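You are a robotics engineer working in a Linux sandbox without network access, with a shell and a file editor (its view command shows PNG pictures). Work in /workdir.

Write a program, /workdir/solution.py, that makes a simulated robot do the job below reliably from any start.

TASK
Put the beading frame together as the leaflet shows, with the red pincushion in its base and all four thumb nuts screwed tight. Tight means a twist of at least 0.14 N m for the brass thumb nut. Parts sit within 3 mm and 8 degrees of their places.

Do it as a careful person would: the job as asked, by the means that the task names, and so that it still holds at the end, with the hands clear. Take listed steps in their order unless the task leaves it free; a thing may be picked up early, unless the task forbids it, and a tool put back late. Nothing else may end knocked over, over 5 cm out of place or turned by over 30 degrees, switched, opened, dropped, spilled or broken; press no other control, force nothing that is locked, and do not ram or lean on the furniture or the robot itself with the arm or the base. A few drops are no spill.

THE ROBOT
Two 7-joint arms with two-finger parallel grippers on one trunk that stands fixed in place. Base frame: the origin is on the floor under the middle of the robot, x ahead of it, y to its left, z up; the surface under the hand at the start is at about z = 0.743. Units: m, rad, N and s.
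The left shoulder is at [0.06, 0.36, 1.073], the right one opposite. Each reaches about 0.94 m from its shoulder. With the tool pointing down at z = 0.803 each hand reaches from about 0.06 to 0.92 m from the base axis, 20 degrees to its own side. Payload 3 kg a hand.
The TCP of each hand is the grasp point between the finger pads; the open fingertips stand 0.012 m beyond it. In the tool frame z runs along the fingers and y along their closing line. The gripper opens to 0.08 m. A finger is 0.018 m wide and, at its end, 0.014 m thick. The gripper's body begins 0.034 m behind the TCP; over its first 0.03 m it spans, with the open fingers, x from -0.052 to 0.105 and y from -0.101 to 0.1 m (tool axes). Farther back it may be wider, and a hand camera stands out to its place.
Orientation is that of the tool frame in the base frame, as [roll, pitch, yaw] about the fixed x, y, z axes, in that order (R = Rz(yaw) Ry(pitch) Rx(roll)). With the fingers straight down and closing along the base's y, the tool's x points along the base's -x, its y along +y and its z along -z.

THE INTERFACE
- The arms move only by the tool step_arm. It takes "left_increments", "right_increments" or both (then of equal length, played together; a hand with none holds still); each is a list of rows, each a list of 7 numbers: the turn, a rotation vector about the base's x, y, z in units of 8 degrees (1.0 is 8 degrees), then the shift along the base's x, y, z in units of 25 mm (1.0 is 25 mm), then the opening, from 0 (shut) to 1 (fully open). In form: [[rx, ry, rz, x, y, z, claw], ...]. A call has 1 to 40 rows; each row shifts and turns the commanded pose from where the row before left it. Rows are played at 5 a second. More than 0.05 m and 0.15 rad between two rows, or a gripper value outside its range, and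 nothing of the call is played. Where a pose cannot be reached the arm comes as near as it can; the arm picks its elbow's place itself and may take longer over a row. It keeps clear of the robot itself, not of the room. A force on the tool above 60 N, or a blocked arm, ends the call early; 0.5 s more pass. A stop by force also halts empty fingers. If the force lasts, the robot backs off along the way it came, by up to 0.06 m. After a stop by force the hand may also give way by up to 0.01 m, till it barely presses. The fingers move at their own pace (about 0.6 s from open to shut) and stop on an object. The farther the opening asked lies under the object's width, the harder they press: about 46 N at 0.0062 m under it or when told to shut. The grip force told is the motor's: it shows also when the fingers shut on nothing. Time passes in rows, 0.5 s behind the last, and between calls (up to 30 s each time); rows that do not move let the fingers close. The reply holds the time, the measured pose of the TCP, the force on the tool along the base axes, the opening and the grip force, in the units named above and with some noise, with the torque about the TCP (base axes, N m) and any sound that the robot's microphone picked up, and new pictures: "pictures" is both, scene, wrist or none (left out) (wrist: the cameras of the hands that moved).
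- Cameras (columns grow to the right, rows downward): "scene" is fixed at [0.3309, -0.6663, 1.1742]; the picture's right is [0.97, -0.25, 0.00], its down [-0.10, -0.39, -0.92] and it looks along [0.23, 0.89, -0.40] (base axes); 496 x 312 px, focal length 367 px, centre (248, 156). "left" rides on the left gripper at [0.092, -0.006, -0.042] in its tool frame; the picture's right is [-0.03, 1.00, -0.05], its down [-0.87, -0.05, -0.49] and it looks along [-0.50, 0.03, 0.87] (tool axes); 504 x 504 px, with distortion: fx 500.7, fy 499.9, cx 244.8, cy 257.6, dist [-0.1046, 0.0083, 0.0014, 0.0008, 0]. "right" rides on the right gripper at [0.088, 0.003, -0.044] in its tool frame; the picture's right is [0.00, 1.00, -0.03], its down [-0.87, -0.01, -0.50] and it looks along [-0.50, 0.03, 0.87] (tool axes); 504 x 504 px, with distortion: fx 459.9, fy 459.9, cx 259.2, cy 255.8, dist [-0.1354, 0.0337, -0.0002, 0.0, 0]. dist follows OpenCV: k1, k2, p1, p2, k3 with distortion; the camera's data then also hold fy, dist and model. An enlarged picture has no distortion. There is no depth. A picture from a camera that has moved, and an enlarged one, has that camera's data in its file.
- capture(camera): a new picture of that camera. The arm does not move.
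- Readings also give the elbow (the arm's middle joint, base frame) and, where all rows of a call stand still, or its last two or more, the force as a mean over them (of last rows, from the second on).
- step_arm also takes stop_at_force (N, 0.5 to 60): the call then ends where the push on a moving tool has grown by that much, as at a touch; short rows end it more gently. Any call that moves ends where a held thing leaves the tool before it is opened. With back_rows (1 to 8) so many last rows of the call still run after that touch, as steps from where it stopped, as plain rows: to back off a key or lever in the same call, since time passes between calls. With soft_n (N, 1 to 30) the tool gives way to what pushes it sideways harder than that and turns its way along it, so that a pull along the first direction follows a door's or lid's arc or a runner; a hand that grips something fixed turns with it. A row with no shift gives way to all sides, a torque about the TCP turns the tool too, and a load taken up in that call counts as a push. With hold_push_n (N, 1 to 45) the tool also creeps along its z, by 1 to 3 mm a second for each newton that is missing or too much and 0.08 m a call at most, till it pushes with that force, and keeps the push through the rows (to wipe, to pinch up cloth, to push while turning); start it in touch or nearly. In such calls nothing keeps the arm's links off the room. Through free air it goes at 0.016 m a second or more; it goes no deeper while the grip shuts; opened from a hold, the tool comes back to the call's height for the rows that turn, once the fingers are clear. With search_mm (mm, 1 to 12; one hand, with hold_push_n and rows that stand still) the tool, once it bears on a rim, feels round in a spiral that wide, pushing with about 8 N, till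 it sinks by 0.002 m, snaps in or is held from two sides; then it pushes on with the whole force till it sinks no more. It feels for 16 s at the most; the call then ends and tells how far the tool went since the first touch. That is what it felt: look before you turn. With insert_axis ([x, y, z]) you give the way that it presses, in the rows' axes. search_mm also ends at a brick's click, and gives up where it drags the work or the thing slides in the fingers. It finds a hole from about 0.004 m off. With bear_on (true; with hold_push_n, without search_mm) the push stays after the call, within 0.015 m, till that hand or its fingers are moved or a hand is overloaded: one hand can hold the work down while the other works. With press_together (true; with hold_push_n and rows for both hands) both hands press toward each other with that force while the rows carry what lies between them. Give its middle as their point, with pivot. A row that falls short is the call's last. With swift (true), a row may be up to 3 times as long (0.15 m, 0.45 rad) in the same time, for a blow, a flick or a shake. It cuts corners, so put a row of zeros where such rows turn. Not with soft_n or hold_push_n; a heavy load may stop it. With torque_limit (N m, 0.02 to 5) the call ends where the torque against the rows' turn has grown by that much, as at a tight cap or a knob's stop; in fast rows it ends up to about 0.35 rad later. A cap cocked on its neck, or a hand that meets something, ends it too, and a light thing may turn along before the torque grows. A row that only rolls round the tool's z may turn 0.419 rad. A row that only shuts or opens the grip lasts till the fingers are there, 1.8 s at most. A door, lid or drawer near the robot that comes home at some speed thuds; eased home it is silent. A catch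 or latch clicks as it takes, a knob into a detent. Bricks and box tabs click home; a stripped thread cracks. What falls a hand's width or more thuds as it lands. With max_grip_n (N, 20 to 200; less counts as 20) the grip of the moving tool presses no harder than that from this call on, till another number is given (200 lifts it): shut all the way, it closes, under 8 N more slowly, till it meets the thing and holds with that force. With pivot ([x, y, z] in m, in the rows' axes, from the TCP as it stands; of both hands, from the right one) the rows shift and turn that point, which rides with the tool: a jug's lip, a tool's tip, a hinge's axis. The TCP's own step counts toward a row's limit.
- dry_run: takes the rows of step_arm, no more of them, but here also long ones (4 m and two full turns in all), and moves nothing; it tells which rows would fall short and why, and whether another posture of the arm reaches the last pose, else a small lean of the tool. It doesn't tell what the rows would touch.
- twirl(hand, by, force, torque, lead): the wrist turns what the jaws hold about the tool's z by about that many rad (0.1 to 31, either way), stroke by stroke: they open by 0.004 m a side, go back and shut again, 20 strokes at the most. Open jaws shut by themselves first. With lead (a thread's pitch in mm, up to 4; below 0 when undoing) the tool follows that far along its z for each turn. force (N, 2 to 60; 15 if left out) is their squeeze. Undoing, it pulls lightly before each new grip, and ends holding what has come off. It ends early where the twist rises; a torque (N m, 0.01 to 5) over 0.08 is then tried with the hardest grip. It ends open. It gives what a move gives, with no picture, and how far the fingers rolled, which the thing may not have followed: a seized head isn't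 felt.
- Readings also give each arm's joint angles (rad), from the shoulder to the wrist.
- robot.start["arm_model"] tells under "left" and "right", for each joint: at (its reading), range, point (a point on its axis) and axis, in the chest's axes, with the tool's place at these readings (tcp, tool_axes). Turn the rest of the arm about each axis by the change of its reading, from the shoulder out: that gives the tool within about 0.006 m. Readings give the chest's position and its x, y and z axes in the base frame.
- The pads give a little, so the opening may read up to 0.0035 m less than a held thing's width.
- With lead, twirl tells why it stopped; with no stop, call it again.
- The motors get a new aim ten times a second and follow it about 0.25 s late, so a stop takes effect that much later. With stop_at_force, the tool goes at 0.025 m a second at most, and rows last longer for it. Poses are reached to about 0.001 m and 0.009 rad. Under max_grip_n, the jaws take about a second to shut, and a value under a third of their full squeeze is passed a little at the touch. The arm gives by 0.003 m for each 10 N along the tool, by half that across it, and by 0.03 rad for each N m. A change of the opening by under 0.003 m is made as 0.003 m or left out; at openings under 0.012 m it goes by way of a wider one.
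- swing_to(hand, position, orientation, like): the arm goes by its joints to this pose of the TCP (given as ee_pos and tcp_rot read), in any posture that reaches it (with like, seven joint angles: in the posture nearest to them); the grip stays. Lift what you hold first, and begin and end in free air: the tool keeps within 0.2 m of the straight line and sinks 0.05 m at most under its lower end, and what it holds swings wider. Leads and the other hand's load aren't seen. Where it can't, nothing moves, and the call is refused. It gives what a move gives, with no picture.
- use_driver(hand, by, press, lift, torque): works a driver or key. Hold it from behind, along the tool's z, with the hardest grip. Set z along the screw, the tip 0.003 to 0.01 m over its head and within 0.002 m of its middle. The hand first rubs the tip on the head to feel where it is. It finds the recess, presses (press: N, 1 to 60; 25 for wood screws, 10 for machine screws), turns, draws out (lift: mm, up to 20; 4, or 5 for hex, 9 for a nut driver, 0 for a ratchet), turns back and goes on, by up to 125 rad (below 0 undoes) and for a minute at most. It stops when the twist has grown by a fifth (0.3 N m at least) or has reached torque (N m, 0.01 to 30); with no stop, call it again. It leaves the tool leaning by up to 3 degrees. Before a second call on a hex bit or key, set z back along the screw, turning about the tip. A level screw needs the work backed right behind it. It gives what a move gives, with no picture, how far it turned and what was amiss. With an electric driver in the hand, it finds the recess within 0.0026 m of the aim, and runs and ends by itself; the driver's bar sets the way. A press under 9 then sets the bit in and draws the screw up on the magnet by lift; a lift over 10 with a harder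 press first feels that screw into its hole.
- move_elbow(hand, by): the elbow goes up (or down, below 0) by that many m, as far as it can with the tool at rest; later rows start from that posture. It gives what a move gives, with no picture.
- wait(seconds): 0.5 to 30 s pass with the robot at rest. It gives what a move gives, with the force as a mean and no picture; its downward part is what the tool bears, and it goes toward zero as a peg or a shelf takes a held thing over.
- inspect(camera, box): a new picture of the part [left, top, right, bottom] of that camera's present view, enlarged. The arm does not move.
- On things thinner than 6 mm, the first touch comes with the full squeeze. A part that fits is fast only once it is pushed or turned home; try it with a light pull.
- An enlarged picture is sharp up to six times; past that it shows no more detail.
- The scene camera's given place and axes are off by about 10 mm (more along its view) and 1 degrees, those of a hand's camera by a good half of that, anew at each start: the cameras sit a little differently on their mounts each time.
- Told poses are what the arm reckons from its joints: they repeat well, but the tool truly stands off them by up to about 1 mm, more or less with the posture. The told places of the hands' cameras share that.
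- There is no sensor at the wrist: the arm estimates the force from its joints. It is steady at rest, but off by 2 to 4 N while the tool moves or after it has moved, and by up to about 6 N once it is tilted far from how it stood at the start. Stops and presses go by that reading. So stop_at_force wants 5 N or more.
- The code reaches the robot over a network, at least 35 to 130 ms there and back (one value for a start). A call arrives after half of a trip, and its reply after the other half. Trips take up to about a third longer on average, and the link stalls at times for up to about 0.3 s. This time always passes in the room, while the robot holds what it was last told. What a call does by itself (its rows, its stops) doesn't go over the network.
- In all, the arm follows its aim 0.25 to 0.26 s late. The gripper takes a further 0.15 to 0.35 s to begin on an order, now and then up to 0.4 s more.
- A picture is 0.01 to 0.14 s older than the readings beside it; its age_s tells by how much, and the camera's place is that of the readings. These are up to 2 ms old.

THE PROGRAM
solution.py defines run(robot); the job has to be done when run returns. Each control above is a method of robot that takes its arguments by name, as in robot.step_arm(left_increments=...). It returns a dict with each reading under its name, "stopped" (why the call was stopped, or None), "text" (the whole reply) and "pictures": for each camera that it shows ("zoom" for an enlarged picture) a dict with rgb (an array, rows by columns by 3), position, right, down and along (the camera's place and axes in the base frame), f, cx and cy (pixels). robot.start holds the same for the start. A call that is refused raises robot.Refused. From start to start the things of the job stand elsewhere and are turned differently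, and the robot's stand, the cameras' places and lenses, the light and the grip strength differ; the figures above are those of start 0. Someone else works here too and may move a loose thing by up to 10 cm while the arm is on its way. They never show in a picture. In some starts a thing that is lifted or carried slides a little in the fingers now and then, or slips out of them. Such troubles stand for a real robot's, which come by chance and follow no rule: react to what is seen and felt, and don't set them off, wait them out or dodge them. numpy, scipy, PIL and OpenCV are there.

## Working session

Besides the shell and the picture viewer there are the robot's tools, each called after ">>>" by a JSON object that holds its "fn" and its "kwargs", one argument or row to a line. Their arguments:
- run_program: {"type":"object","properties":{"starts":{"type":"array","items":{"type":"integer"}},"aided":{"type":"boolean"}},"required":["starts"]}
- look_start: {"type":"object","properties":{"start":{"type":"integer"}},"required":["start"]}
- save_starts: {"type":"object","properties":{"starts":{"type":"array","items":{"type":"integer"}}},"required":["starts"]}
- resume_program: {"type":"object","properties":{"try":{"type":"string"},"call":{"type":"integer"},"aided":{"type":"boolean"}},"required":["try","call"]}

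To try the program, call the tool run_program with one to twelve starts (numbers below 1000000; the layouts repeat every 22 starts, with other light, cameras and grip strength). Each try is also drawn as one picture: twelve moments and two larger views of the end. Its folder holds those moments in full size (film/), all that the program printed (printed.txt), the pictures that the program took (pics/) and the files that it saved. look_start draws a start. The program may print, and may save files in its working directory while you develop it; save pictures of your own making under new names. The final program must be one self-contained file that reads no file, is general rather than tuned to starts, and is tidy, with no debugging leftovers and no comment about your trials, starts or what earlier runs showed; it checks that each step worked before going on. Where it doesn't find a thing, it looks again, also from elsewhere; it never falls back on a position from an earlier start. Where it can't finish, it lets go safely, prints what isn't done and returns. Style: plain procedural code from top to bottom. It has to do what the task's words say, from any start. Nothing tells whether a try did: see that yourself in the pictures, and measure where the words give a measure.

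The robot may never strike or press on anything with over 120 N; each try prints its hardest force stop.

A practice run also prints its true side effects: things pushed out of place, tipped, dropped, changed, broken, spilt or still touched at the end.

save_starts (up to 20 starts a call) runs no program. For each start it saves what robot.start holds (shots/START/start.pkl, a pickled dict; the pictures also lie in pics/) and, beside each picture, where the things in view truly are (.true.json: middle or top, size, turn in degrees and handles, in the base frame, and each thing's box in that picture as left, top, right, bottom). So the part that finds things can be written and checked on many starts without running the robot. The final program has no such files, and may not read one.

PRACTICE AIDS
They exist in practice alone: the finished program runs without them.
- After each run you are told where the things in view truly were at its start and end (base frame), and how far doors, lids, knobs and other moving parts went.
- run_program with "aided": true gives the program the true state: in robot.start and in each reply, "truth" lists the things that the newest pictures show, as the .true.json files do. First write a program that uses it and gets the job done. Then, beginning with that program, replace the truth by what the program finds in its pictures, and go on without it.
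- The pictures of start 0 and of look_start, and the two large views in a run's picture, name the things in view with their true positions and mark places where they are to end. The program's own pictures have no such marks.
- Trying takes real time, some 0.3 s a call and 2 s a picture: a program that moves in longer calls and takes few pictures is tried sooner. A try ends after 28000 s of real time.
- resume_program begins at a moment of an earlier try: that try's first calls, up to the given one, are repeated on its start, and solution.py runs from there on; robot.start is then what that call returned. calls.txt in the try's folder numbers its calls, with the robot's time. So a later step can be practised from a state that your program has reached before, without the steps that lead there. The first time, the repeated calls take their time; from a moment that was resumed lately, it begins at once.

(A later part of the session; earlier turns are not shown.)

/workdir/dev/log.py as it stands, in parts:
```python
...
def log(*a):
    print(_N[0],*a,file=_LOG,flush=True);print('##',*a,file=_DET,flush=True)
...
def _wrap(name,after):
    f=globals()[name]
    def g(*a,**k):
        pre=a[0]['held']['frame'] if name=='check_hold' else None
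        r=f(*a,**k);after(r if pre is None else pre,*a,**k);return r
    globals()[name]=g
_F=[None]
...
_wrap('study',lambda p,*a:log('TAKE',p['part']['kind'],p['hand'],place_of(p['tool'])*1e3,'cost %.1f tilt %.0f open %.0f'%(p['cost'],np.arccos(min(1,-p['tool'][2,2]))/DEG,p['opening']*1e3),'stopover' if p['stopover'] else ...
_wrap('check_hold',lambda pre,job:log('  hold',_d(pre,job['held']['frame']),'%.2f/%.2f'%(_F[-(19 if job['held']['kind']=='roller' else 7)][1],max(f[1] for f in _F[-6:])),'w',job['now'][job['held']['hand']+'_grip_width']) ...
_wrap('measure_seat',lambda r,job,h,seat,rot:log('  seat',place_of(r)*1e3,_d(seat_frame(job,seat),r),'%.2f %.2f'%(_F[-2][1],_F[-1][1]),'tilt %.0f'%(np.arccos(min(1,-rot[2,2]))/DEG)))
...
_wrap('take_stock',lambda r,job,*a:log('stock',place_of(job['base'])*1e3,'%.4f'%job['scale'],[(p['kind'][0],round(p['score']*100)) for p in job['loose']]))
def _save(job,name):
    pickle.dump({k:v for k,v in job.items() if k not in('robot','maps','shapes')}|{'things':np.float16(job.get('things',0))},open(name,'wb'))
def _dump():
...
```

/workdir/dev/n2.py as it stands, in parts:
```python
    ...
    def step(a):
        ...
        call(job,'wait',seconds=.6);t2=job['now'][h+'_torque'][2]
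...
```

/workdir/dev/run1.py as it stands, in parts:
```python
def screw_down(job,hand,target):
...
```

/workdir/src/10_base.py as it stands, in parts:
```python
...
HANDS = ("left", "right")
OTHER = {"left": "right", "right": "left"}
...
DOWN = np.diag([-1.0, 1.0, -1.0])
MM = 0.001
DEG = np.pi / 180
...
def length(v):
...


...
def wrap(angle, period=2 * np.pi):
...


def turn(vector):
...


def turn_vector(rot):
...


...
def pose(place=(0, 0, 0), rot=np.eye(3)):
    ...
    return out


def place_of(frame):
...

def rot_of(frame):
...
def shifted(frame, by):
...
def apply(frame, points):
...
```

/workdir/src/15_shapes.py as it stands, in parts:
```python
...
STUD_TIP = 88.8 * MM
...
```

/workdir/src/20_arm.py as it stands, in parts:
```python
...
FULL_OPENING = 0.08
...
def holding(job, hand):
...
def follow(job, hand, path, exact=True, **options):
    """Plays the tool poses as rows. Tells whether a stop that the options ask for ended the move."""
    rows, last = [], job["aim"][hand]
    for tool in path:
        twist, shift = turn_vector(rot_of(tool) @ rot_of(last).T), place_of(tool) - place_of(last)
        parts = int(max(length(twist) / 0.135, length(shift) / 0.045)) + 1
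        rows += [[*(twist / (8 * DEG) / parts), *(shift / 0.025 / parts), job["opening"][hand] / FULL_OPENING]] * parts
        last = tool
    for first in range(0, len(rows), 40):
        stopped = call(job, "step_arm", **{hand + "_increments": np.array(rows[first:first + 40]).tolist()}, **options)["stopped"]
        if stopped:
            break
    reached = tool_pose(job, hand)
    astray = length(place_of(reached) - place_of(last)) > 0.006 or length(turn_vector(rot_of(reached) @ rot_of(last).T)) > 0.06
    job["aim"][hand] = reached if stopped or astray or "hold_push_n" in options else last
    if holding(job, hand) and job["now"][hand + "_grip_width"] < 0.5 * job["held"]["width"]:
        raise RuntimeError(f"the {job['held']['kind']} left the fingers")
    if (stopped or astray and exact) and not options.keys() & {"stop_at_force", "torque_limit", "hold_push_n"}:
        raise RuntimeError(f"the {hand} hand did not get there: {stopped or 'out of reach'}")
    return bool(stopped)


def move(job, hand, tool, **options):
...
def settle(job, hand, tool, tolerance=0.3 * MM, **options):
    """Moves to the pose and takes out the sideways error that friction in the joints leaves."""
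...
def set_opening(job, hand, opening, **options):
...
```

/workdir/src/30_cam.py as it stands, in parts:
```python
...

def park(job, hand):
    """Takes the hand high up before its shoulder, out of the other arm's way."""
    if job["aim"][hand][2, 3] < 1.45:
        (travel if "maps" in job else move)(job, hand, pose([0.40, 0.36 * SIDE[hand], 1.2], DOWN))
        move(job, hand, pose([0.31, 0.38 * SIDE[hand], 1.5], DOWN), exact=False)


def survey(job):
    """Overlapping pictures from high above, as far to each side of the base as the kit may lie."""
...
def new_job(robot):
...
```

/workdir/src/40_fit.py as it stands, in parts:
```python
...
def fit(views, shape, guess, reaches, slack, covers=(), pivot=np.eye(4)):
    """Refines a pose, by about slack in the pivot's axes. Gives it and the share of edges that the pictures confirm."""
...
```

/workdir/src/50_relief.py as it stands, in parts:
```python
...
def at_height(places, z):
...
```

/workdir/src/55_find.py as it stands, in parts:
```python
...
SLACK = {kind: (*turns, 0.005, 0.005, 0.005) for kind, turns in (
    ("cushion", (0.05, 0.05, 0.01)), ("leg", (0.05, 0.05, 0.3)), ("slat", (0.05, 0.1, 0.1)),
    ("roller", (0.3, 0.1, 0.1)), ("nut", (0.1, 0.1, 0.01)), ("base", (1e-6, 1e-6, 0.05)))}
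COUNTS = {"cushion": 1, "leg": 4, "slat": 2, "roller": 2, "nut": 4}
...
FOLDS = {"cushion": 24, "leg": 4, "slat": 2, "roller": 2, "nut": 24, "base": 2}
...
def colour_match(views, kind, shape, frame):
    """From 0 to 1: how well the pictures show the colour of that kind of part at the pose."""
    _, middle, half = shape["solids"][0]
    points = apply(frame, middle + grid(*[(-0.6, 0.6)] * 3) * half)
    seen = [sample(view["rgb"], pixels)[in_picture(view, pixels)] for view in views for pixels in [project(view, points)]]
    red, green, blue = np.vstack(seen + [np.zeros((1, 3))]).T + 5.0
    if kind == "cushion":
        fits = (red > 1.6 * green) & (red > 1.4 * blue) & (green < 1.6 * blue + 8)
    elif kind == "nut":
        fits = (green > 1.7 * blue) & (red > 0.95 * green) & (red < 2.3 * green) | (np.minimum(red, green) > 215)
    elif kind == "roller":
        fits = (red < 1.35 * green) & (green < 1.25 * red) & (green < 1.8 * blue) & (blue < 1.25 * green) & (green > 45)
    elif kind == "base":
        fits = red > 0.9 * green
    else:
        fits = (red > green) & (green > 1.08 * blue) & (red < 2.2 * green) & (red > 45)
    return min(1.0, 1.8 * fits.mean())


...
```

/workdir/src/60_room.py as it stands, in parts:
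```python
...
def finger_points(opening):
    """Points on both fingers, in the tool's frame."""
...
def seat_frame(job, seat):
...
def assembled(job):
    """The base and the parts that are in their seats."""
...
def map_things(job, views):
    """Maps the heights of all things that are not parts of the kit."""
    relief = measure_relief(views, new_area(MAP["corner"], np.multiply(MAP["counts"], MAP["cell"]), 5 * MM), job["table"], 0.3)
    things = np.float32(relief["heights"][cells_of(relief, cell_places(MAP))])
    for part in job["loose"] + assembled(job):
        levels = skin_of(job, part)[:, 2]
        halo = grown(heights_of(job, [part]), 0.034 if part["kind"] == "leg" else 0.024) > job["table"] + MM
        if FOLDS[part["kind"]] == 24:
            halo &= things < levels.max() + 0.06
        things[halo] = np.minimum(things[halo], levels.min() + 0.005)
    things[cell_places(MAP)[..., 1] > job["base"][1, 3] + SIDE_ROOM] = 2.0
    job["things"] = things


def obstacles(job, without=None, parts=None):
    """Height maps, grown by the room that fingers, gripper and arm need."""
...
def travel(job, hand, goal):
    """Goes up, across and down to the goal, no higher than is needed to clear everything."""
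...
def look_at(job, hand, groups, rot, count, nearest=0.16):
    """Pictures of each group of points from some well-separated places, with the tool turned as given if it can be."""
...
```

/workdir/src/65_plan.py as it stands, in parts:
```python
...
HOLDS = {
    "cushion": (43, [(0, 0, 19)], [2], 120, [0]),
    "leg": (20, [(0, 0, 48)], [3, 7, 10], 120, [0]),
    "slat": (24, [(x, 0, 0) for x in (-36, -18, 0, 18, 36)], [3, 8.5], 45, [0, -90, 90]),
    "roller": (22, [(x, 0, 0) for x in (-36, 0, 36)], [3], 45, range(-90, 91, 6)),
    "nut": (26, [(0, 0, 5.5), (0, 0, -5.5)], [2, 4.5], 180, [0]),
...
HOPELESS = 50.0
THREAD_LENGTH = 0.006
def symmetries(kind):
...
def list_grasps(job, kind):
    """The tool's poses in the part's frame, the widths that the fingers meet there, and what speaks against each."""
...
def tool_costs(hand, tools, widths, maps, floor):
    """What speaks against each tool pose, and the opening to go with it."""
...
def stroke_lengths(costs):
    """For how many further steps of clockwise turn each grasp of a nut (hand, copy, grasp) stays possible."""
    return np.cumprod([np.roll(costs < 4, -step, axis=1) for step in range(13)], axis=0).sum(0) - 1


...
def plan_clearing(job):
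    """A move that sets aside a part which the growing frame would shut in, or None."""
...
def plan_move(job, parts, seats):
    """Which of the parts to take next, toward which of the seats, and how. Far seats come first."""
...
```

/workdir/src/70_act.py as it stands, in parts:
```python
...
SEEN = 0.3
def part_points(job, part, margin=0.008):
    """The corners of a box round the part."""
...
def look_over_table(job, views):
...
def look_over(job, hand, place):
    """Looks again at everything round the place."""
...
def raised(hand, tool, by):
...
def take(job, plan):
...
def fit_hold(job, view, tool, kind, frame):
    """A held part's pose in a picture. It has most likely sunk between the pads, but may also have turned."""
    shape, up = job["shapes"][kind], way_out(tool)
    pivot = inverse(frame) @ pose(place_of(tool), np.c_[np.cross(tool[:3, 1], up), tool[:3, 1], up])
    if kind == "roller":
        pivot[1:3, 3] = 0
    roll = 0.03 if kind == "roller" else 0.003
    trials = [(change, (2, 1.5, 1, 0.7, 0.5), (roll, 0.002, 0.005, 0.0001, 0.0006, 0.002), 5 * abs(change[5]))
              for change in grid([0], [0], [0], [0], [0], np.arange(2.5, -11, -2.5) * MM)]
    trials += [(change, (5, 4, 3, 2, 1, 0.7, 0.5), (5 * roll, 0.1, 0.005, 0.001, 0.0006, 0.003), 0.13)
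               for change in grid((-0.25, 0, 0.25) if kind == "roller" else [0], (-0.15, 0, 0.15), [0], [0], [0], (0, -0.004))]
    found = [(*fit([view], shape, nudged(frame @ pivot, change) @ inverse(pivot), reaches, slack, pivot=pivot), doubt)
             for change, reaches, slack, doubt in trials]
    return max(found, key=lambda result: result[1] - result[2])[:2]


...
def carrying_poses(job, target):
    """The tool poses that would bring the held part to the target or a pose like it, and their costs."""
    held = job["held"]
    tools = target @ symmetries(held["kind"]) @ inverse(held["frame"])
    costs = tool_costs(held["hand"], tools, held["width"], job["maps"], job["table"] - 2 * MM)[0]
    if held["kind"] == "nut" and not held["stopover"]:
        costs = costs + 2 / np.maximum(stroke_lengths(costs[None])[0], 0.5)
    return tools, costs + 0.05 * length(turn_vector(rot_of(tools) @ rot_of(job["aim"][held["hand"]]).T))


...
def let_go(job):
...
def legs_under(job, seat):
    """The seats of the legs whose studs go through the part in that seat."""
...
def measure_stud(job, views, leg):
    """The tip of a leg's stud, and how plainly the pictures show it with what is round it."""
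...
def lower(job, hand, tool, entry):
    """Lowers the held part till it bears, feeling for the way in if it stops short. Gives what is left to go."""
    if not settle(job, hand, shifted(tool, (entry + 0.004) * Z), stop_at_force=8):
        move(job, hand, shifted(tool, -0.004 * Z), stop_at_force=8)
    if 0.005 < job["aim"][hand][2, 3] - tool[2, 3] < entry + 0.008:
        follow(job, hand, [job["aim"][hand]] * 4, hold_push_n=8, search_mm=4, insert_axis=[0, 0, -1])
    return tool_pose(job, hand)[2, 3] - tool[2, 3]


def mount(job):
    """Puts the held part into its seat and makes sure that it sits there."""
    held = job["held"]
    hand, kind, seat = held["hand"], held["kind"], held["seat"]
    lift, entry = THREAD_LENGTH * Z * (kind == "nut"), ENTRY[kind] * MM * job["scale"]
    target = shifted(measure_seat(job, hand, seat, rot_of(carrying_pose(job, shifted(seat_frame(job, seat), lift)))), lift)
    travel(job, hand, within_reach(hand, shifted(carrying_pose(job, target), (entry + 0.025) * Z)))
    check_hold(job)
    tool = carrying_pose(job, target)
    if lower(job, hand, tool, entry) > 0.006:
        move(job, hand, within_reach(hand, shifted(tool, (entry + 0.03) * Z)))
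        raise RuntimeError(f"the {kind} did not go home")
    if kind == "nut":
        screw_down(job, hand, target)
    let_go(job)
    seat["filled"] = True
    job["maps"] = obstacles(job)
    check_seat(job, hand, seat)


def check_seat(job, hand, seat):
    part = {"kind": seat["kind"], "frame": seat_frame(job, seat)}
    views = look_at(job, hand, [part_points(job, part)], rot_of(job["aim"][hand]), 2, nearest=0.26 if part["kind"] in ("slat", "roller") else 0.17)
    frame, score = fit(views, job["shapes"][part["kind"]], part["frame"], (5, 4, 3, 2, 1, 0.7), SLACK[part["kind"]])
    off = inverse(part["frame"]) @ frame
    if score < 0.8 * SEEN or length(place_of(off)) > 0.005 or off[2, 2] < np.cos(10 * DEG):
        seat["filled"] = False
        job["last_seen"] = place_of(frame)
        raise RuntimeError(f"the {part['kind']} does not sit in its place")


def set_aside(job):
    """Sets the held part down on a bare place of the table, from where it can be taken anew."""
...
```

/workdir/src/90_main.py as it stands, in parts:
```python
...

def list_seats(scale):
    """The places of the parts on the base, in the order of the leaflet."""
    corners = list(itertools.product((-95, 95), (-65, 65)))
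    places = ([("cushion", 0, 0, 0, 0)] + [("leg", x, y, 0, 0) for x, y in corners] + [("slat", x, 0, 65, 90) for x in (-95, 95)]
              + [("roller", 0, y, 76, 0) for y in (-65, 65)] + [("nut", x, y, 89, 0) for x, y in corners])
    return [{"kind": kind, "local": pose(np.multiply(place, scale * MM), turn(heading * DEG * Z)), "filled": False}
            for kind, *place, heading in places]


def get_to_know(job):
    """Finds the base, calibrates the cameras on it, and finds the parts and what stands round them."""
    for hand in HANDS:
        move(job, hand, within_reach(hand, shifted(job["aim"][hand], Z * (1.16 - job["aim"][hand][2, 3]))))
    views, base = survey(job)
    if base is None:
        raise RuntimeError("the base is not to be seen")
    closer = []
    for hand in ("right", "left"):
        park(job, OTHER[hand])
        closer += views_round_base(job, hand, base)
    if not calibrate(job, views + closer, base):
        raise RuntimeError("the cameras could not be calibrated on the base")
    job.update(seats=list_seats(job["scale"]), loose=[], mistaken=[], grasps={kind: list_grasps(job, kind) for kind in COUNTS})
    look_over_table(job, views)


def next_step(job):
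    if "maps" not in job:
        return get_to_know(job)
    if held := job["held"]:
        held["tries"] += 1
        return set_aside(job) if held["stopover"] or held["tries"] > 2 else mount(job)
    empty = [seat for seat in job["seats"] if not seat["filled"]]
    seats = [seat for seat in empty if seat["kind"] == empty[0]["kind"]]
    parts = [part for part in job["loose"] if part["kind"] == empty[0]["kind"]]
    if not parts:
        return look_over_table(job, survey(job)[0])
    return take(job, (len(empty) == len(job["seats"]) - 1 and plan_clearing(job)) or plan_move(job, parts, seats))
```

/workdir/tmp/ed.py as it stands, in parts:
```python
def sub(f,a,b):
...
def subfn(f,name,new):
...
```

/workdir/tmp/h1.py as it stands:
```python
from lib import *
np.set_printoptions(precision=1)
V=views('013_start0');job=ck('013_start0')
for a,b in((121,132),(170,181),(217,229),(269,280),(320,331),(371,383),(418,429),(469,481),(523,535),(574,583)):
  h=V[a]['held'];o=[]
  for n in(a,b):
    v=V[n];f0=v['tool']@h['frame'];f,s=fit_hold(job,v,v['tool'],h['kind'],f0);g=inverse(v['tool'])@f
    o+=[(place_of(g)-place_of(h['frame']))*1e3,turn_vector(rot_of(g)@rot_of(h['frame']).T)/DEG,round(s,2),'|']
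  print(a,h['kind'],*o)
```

View /tmp/m.png

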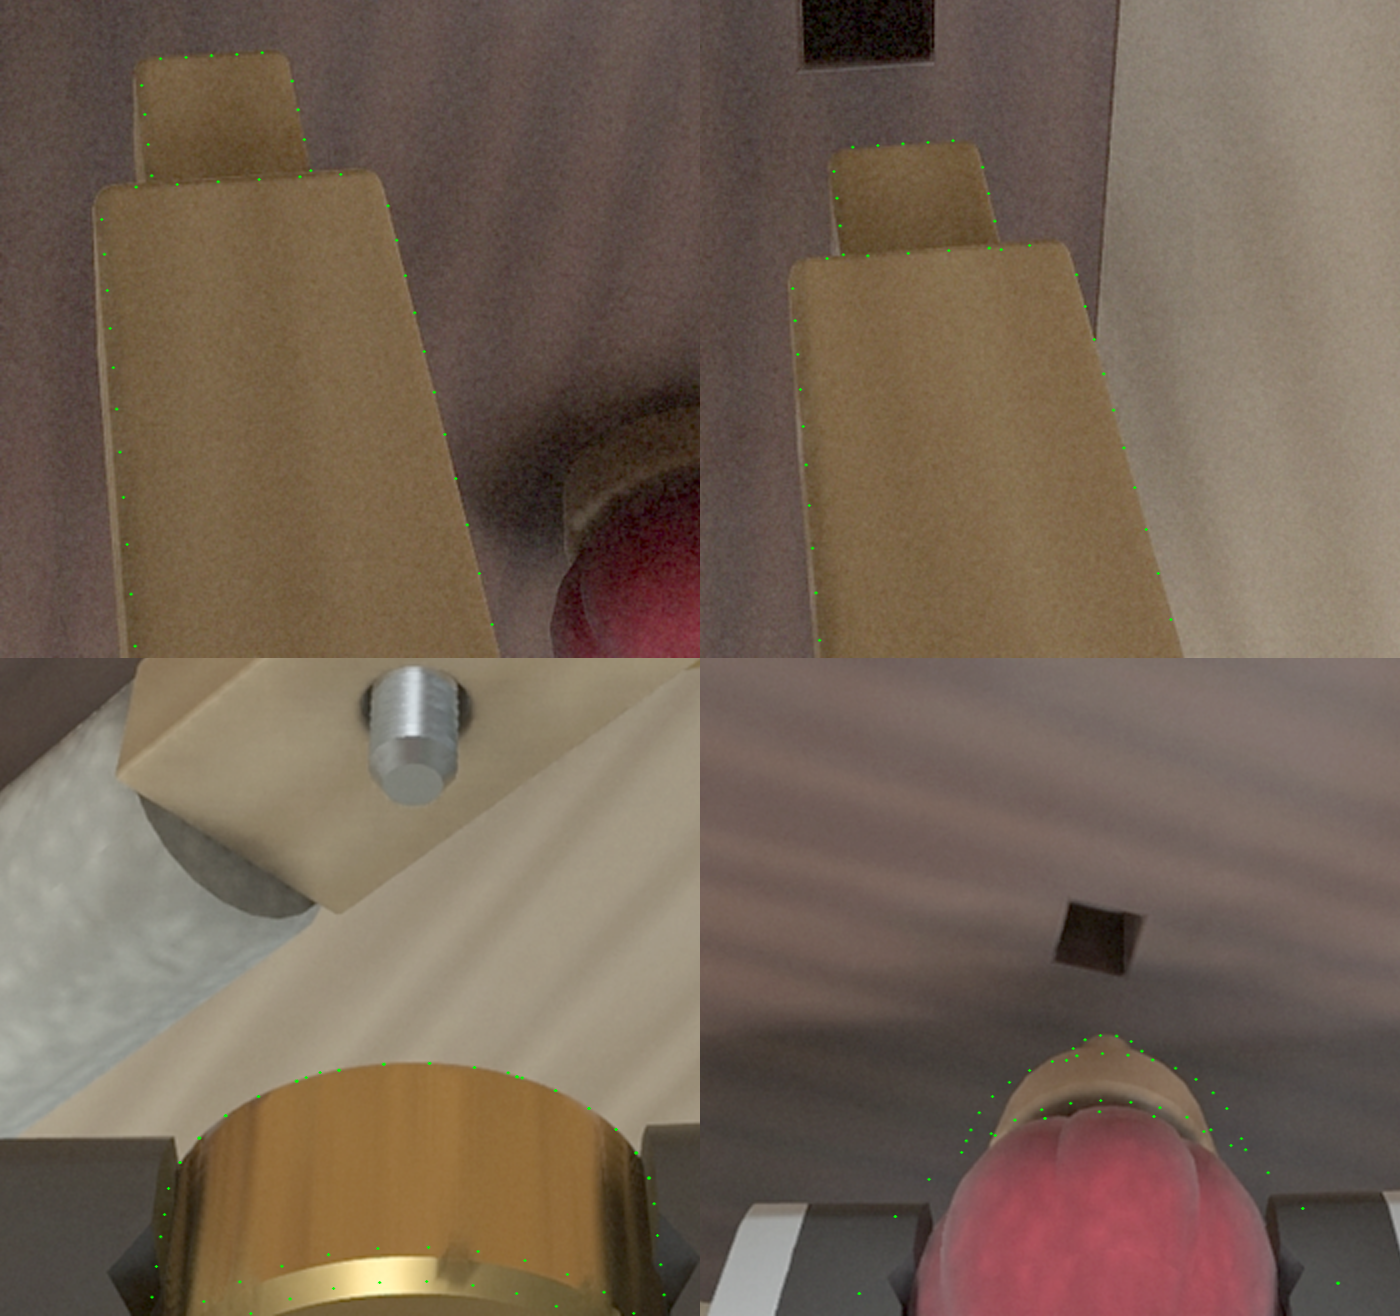

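```bash
cd /workdir/tmp && cat > e.py <<'E'
from ed import *
f='src/70_act.py'
sub(f,'''    roll = 0.03 if kind == "roller" else 0.003
    trials = [(change, (2, 1.5, 1, 0.7, 0.5),''','''    if kind == "cushion":
        across, squeeze = pivot[:3, 1], 0.9 - job["held"]["width"] / (HOLDS[kind][0] * MM * job["scale"])
        shape = {**shape, "points": shape["points"] - squeeze * np.outer(shape["points"] @ across, across),
                 "solids": [(form, middle, half * [1 - squeeze, 1 - squeeze, 1]) for form, middle, half in shape["solids"]]}
    roll = 0.05 if kind == "roller" else 0.003
    trials = [(change, (2, 2, 1.5, 1.3),''')
sub(f,'(5, 4, 3, 2, 1, 0.7, 0.5), (5 * roll','(5, 4, 3, 2, 1.5, 1.3), (4 * roll')
sub(f,'''shifted(tool, -0.004 * Z), stop_at_force=8)
    if 0.005 <''','''shifted(tool, -0.01 * Z), stop_at_force=8)
    if entry and 0.005 <''')
sub(f,'''        screw_down(job, hand, target)
    let_go(job)
    seat["filled"] = True
    job["maps"] = obstacles(job)
    check_seat(job, hand, seat)
''','''        seat["turned"] = start_thread(job, target)
    let_go(job)
    seat.update(filled=True, done=kind != "nut")
    job["maps"] = obstacles(job)
    if kind != "nut":
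        check_seat(job, hand, seat)
''')
sub(f,'''        seat["filled"] = False
        job["last_seen"] = place_of(frame)
        raise RuntimeError(f"the {part['kind']} does not sit in its place")
''','''        give_up_seat(job, seat)


def give_up_seat(job, seat):
    seat.update(filled=False, done=False)
    job.update(last_seen=place_of(seat_frame(job, seat)), searches=0)
    raise RuntimeError(f"the {seat['kind']} does not sit in its place")
''')
sub(f,'costs = costs + 2 / np.maximum','costs = costs + 3 / np.maximum')
sub('src/65_plan.py','costs + 2 / np.maximum','costs + 3 / np.maximum')
sub('src/65_plan.py','for step in range(13)','for step in range(17)')
sub('src/60_room.py','''            halo &= things < levels.max() + 0.06
''','''            halo &= cv2.morphologyEx(things, cv2.MORPH_OPEN, np.ones((17, 17))) < levels.max() + 0.06
''')
open('/workdir/src/80_nuts.py','w').write('''# ---------------------------------------------------------------- screwing the nuts down

PITCH = 1 * MM
# A nut runs freely for more than this many radians before it meets the roller.
FREE_RUN = 27.0
TIGHT = 0.24
STROKE_STEP = 2 * np.pi / FOLDS["nut"]


def spun(tool, centre, angles):
    """The tool's poses after turns by those angles, clockwise from above, round the centre."""
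    return pose(centre, turn(-np.reshape(angles, (-1, 1)) * Z)) @ pose(-centre) @ tool


def in_steps(start, end, step):
    return np.linspace(start, end, int(abs(end - start) / step) + 2)[1:]


def start_thread(job, target):
    """Turns the held nut onto the stud that it touches, with a light push. Gives the angle."""
    hand = job["held"]["hand"]
    tools, costs = carrying_poses(job, target)
    able = np.roll(costs < HOPELESS, -costs.argmin())
    angles = in_steps(0, min(np.cumprod(able).sum() - 1, 14) * STROKE_STEP, 0.08)
    tool = shifted(tools[costs.argmin()], (job["aim"][hand][2, 3] - tools[costs.argmin(), 2, 3] - 1.2 * MM) * Z)
    follow(job, hand, shifted(spun(tool, place_of(target), angles), -np.outer(angles / (2 * np.pi) * PITCH, Z)), exact=False, max_grip_n=20)
    return angles[-1]


def plan_stroke(job, hand, seated):
    """The cost, the first tool pose and the angle of the best stroke, with the fingertips just above the roller."""
    rots = turn(np.arange(-60, 61, 7.5)[:, None] * DEG * Y) @ DOWN
    grasps = pose(-0.003 * rots[:, :, 2], rots)
    grasps = shifted(grasps, -apply(grasps, finger_points(0.0))[..., 2:].min(1) * Z)
    tools = seated @ symmetries("nut")[:, None] @ grasps
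    bare = obstacles(job, parts=[part for part in job["loose"] + assembled(job) if length(place_of(part["frame"] - seated)) > 0.01])
    costs = tool_costs(hand, tools, HOLDS["nut"][0] * MM, bare, job["table"])[0]
    steps = stroke_lengths(costs[None])[0]
    totals = costs + np.take_along_axis(costs, (np.arange(len(costs))[:, None] + steps) % len(costs), 0) + 30 / np.maximum(steps, 0.5)
    best = np.unravel_index(totals.argmin(), totals.shape)
    return totals[best], tools[best], steps[best] * STROKE_STEP


def measure_nut(job, hand, seat, rot):
    """The pose that the nut on that stud has once it is down, and how far above that it is now."""
    part = {"kind": "nut", "frame": seat_frame(job, seat)}
    views = look_at(job, hand, [part_points(job, part, 0.02)], rot, 2, nearest=0.15)
    tip, score = measure_stud(job, views, seat_frame(job, legs_under(job, seat)[0]))
    if score < 0.8 * SEEN:
        look_over(job, hand, place_of(job["base"]))
        raise RuntimeError("the frame is not where it was")
    seated = tip + (seat["local"][2, 3] - STUD_TIP * job["scale"]) * Z
    frame, score = max((fit(views, job["shapes"]["nut"], pose(seated + gap * Z), (3, 2, 1.5, 1, 1), SLACK["nut"])
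                        for gap in (0, THREAD_LENGTH / 2, THREAD_LENGTH)), key=lambda found: found[1])
    if score < SEEN or length(place_of(frame)[:2] - seated[:2]) > 0.004:
        give_up_seat(job, seat)
    return pose(at_height(place_of(frame), seated[2])), frame[2, 3] - seated[2]


def twist_felt(job, hand):
    return job["now"][hand + "_torque"][2]


def resists(job, hand, centre, idle):
    """Whether the gripped nut stands a firm twist. The reading is noisy, so it is taken over several small turns."""
    felt = [twist_felt(job, hand) - idle]
    while len(felt) < 8 and (len(felt) < 4 or np.mean(felt[1:]) > TIGHT / 2):
        follow(job, hand, spun(job["aim"][hand], centre, -0.02 if felt[-1] > 1.8 * TIGHT else 0.03))
        felt.append(twist_felt(job, hand) - idle)
    return np.mean(felt[2:]) > TIGHT


def tighten(job, seat):
    """Runs a started nut down with a light grip, then turns it slowly with a firm one till it is tight twice over."""
    plans = {hand: plan_stroke(job, hand, seat_frame(job, seat)) for hand in HANDS}
    hand = min(HANDS, key=lambda hand: plans[hand][0] + 0.8 * parked(job, hand))
    park(job, OTHER[hand])
    seated, _ = measure_nut(job, hand, seat, rot_of(plans[hand][1]))
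    cost, tool, stroke = plan_stroke(job, hand, seated)
    if cost >= HOPELESS:
        raise RuntimeError("there is no room to turn the nut")
    centre, width = place_of(seated), HOLDS["nut"][0] * MM * job["scale"]
    job["opening"][hand] = width + 0.01
    travel(job, hand, raised(hand, tool, 0.03))
    idle, proofs, limit = [], 0, seat["turned"] + 50
    try:
        if move(job, hand, tool, stop_at_force=10):
            raise RuntimeError("something kept the fingers from the nut")
        while proofs < 2 and seat["turned"] < limit:
            settle(job, hand, tool, 0.7 * MM)
            idle.append(twist_felt(job, hand))
            free = seat["turned"] < FREE_RUN
            set_opening(job, hand, 0.0, max_grip_n=20 if free else 200)
            if abs(job["now"][hand + "_grip_width"] - width) > 0.005:
                raise RuntimeError("the fingers did not close on the nut as they should")
            angle, end = 0.0, min(stroke, FREE_RUN + 0.5 - seat["turned"]) if free else stroke
            while angle < end - 0.1:
                stopped = follow(job, hand, spun(tool, centre, in_steps(angle, end, 0.13 if free else 0.05)), torque_limit=0.45 if free else 0.27)
                tight = stopped and resists(job, hand, centre, np.mean(idle))
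                angle += max(wrap(-turn_vector(rot_of(job["aim"][hand]) @ rot_of(tool).T)[2] - angle - 2.5) + 2.5, 0.1)
                if tight:
                    proofs, seat["turned"] = proofs + (not free), max(seat["turned"], FREE_RUN)
                if tight or not stopped:
                    break
            seat["turned"] += angle
            set_opening(job, hand, width + 0.01)
            if proofs < 2:
                follow(job, hand, spun(tool, centre, in_steps(angle, 0, 0.13)), exact=False)
    finally:
        set_opening(job, hand, width + 0.01)
        move(job, hand, raised(hand, job["aim"][hand], 0.05), exact=False)
    gap = measure_nut(job, hand, seat, rot_of(job["aim"][hand]))[1]
    if proofs < 2 and gap > THREAD_LENGTH * 0.7:
        give_up_seat(job, seat)
    if proofs < 2 or gap > 0.002:
        raise RuntimeError("the nut is not down and tight")
    seat["done"] = True
''')
f='src/90_main.py'
sub(f,'"filled": False}','"filled": False, "done": False}')
sub(f,'loose=[], mistaken=[], grasps={kind: list_grasps(job, kind) for kind in COUNTS})','loose=[], mistaken=[], searches=0, last_seen=place_of(job["base"]),\n               grasps={kind: list_grasps(job, kind) for kind in COUNTS})')
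subfn(f,'next_step','''
def seek(job):
    """Looks for missing parts: where one was last seen, then over the whole table, then closely round the base."""
    count = job["searches"]
    job["searches"] += 1
    if count == 1:
        return look_over_table(job, survey(job)[0])
    place = job["last_seen"] if count in (0, 2) else place_of(job["base"]) + SEARCH_PLACES[(count - 3) % len(SEARCH_PLACES)]
    hand = "left" if place[1] > (0.25 if count == 2 else 0) else "right"
    park(job, OTHER[hand])
    return look_over(job, hand, place)


def next_step(job):
    if "maps" not in job:
        return get_to_know(job)
    if held := job["held"]:
        held["tries"] += 1
        return set_aside(job) if held["stopover"] or held["tries"] > 3 else mount(job)
    undone = [seat for seat in job["seats"] if not seat["done"]]
    if started := [seat for seat in undone if seat["filled"]]:
        return tighten(job, started[0])
    seats = [seat for seat in undone if seat["kind"] == undone[0]["kind"]]
    parts = [part for part in job["loose"] if part["kind"] == undone[0]["kind"]]
    if len(parts) < len(seats) and job["searches"] < (3 if parts else 3 + len(SEARCH_PLACES)):
        return seek(job)
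    if not parts:
        raise RuntimeError(f"a {undone[0]['kind']} is nowhere to be seen")
    return take(job, (len(undone) == len(job["seats"]) - 1 and plan_clearing(job)) or plan_move(job, parts, seats))


def left_to_do(job):
    return [seat["kind"] for seat in job.get("seats") or list_seats(1.0) if not seat["done"]]


def run(robot):
    job, troubles = new_job(robot), 0
    for _ in range(150):
        if not left_to_do(job) or troubles >= 25:
            break
        try:
            next_step(job)
        except (RuntimeError, robot.Refused) as trouble:
            print(f"Trouble: {trouble}.")
            troubles += 1
    for step, *arguments in [(set_aside,)] * bool(job["held"]) + [(park, hand) for hand in HANDS]:
        try:
            step(job, *arguments)
        except (RuntimeError, robot.Refused) as trouble:
            print(f"Trouble: {trouble}.")
    print(f"Not done: {', '.join(left_to_do(job))}." if left_to_do(job) else "The frame is together and its four nuts are tight.")
''')
sub(f,'def list_seats','SEARCH_PLACES = np.array([(0, 0, 0), (-0.22, 0, 0), (-0.2, -0.3, 0), (0.08, -0.3, 0), (-0.2, 0.3, 0), (0.08, 0.3, 0)])\n\n\ndef list_seats')
sub('src/30_cam.py','''def park(job, hand):''','''def parked(job, hand):
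    return job["aim"][hand][2, 3] > 1.45


def park(job, hand):''')
sub('src/30_cam.py','if job["aim"][hand][2, 3] < 1.45:','if not parked(job, hand):')
sub('src/20_arm.py','''    if holding(job, hand) and job["now"][hand + "_grip_width"] < 0.5 * job["held"]["width"]:
        raise RuntimeError(f"the {job['held']['kind']} left the fingers")
''','''    if (held := holding(job, hand)) and (job["now"][hand + "_grip_width"] < 0.5 * held["width"] or "left the tool" in str(stopped)):
        job.update(held=None, last_seen=place_of(reached), searches=0)
        job["opening"][hand] = FULL_OPENING
        raise RuntimeError(f"the {held['kind']} left the fingers")
''')
f='dev/log.py'
sub(f,"'%.2f/%.2f'%(_F[-(19 if job['held']['kind']=='roller' else 7)][1],max(f[1] for f in _F[-6:]))","'%.2f'%_TR['h']")
sub(f,"def _save","""_wrap('fit_hold',lambda r,*a:_TR.update(h=r[1]))
_wrap('start_thread',lambda r,*a:log('  started %.1f'%r))
_wrap('measure_nut',lambda r,job,h,seat,rot:log('  nut',h,(place_of(r[0])-place_of(seat_frame(job,seat)))*1e3,'gap %.1f turned %.1f tilt %.0f'%(r[1]*1e3,seat['turned'],np.arccos(min(1,-rot[2,2]))/DEG),_TR.pop('r',''),'t',job['now']['clock'],'real %.0f'%(_t.time()-_T0)))
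_wrap('resists',lambda r,job,h,c,idle:_TR.update(r=_TR.get('r','')+' %s%.2f/%.2f'%('T' if r else 'f',twist_felt(job,h),idle)))
def _save""")
open('/workdir/dev/run1.py','w').write('''
_next=next_step;_run=run
def next_step(job):
    try: _next(job)
    except Exception as e:
        log('TROUBLE',repr(e));_TR['bad']=_TR.get('bad',0)+1
        if _TR['bad']>=9: raise KeyError('too many')
        raise
    finally: _save(job,f'ck{_N[0]}.pkl')
def print(*a,**k):
    import builtins
    builtins.print(*a,**k) if k else None if a[0].startswith('Trouble') else (log(*a),builtins.print(*a))
def run(robot):
    try: _run(robot)
    except Exception:
        import traceback;log(traceback.format_exc()[-500:])
    _dump()
''')
E
python3 e.py; python3 h1.py; cd ..; ./build.sh dev/log.py dev/run1.py
```

```text
121 cushion [-0.1 -0.1  1. ] [ 0. -0. -0.] 0.42 | [-0.1 -0.3  0.8] [ 0.  0. -0.] 0.45 |
170 leg [-0.  -0.7 -0.6] [ 0. -0. -0.] 0.8 | [ 0.  -0.3 -0.5] [ 0. -0. -0.] 0.67 |
217 leg [0.  0.4 0.8] [-0.  0.  0.] 0.86 | [-0.  -0.1  0.6] [ 0.  0. -0.] 0.79 |
269 leg [ 0.1 -0.3  0.5] [ 0.  0. -0.] 0.81 | [ 0.3 -0.1  3.2] [ 0.  0. -0.] 0.67 |
320 leg [ 0.  -0.4  0. ] [ 0.  0. -0.] 0.81 | [ 0.  -0.4 -0.1] [ 0. -0. -0.] 0.75 |
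371 slat [ 0.1 -0.1  0.4] [-0. -0. -0.] 0.91 | [ 0.  -0.1  0.3] [-0. -0. -0.] 0.91 |
418 slat [ 0.  -0.   0.1] [-0. -0. -0.] 0.88 | [ 0.2 -0.1  1.4] [-0. -0. -0.] 0.9 |
469 roller [-0.  -0.2  0.1] [-0.9 -0.  -0.2] 0.76 | [-0.   0.   0.1] [-0.7 -0.  -0.1] 0.88 |
523 roller [ 0.   0.  -0.1] [-0.8 -0.  -0.1] 0.75 | [ 0.1  0.1 -0.4] [-0.2  0.  -0. ] 0.82 |
574 nut [0.  0.1 0.2] [-0.  0. -0.] 0.84 | [0.  0.  0.2] [-0.  0. -0.] 0.83 |
```

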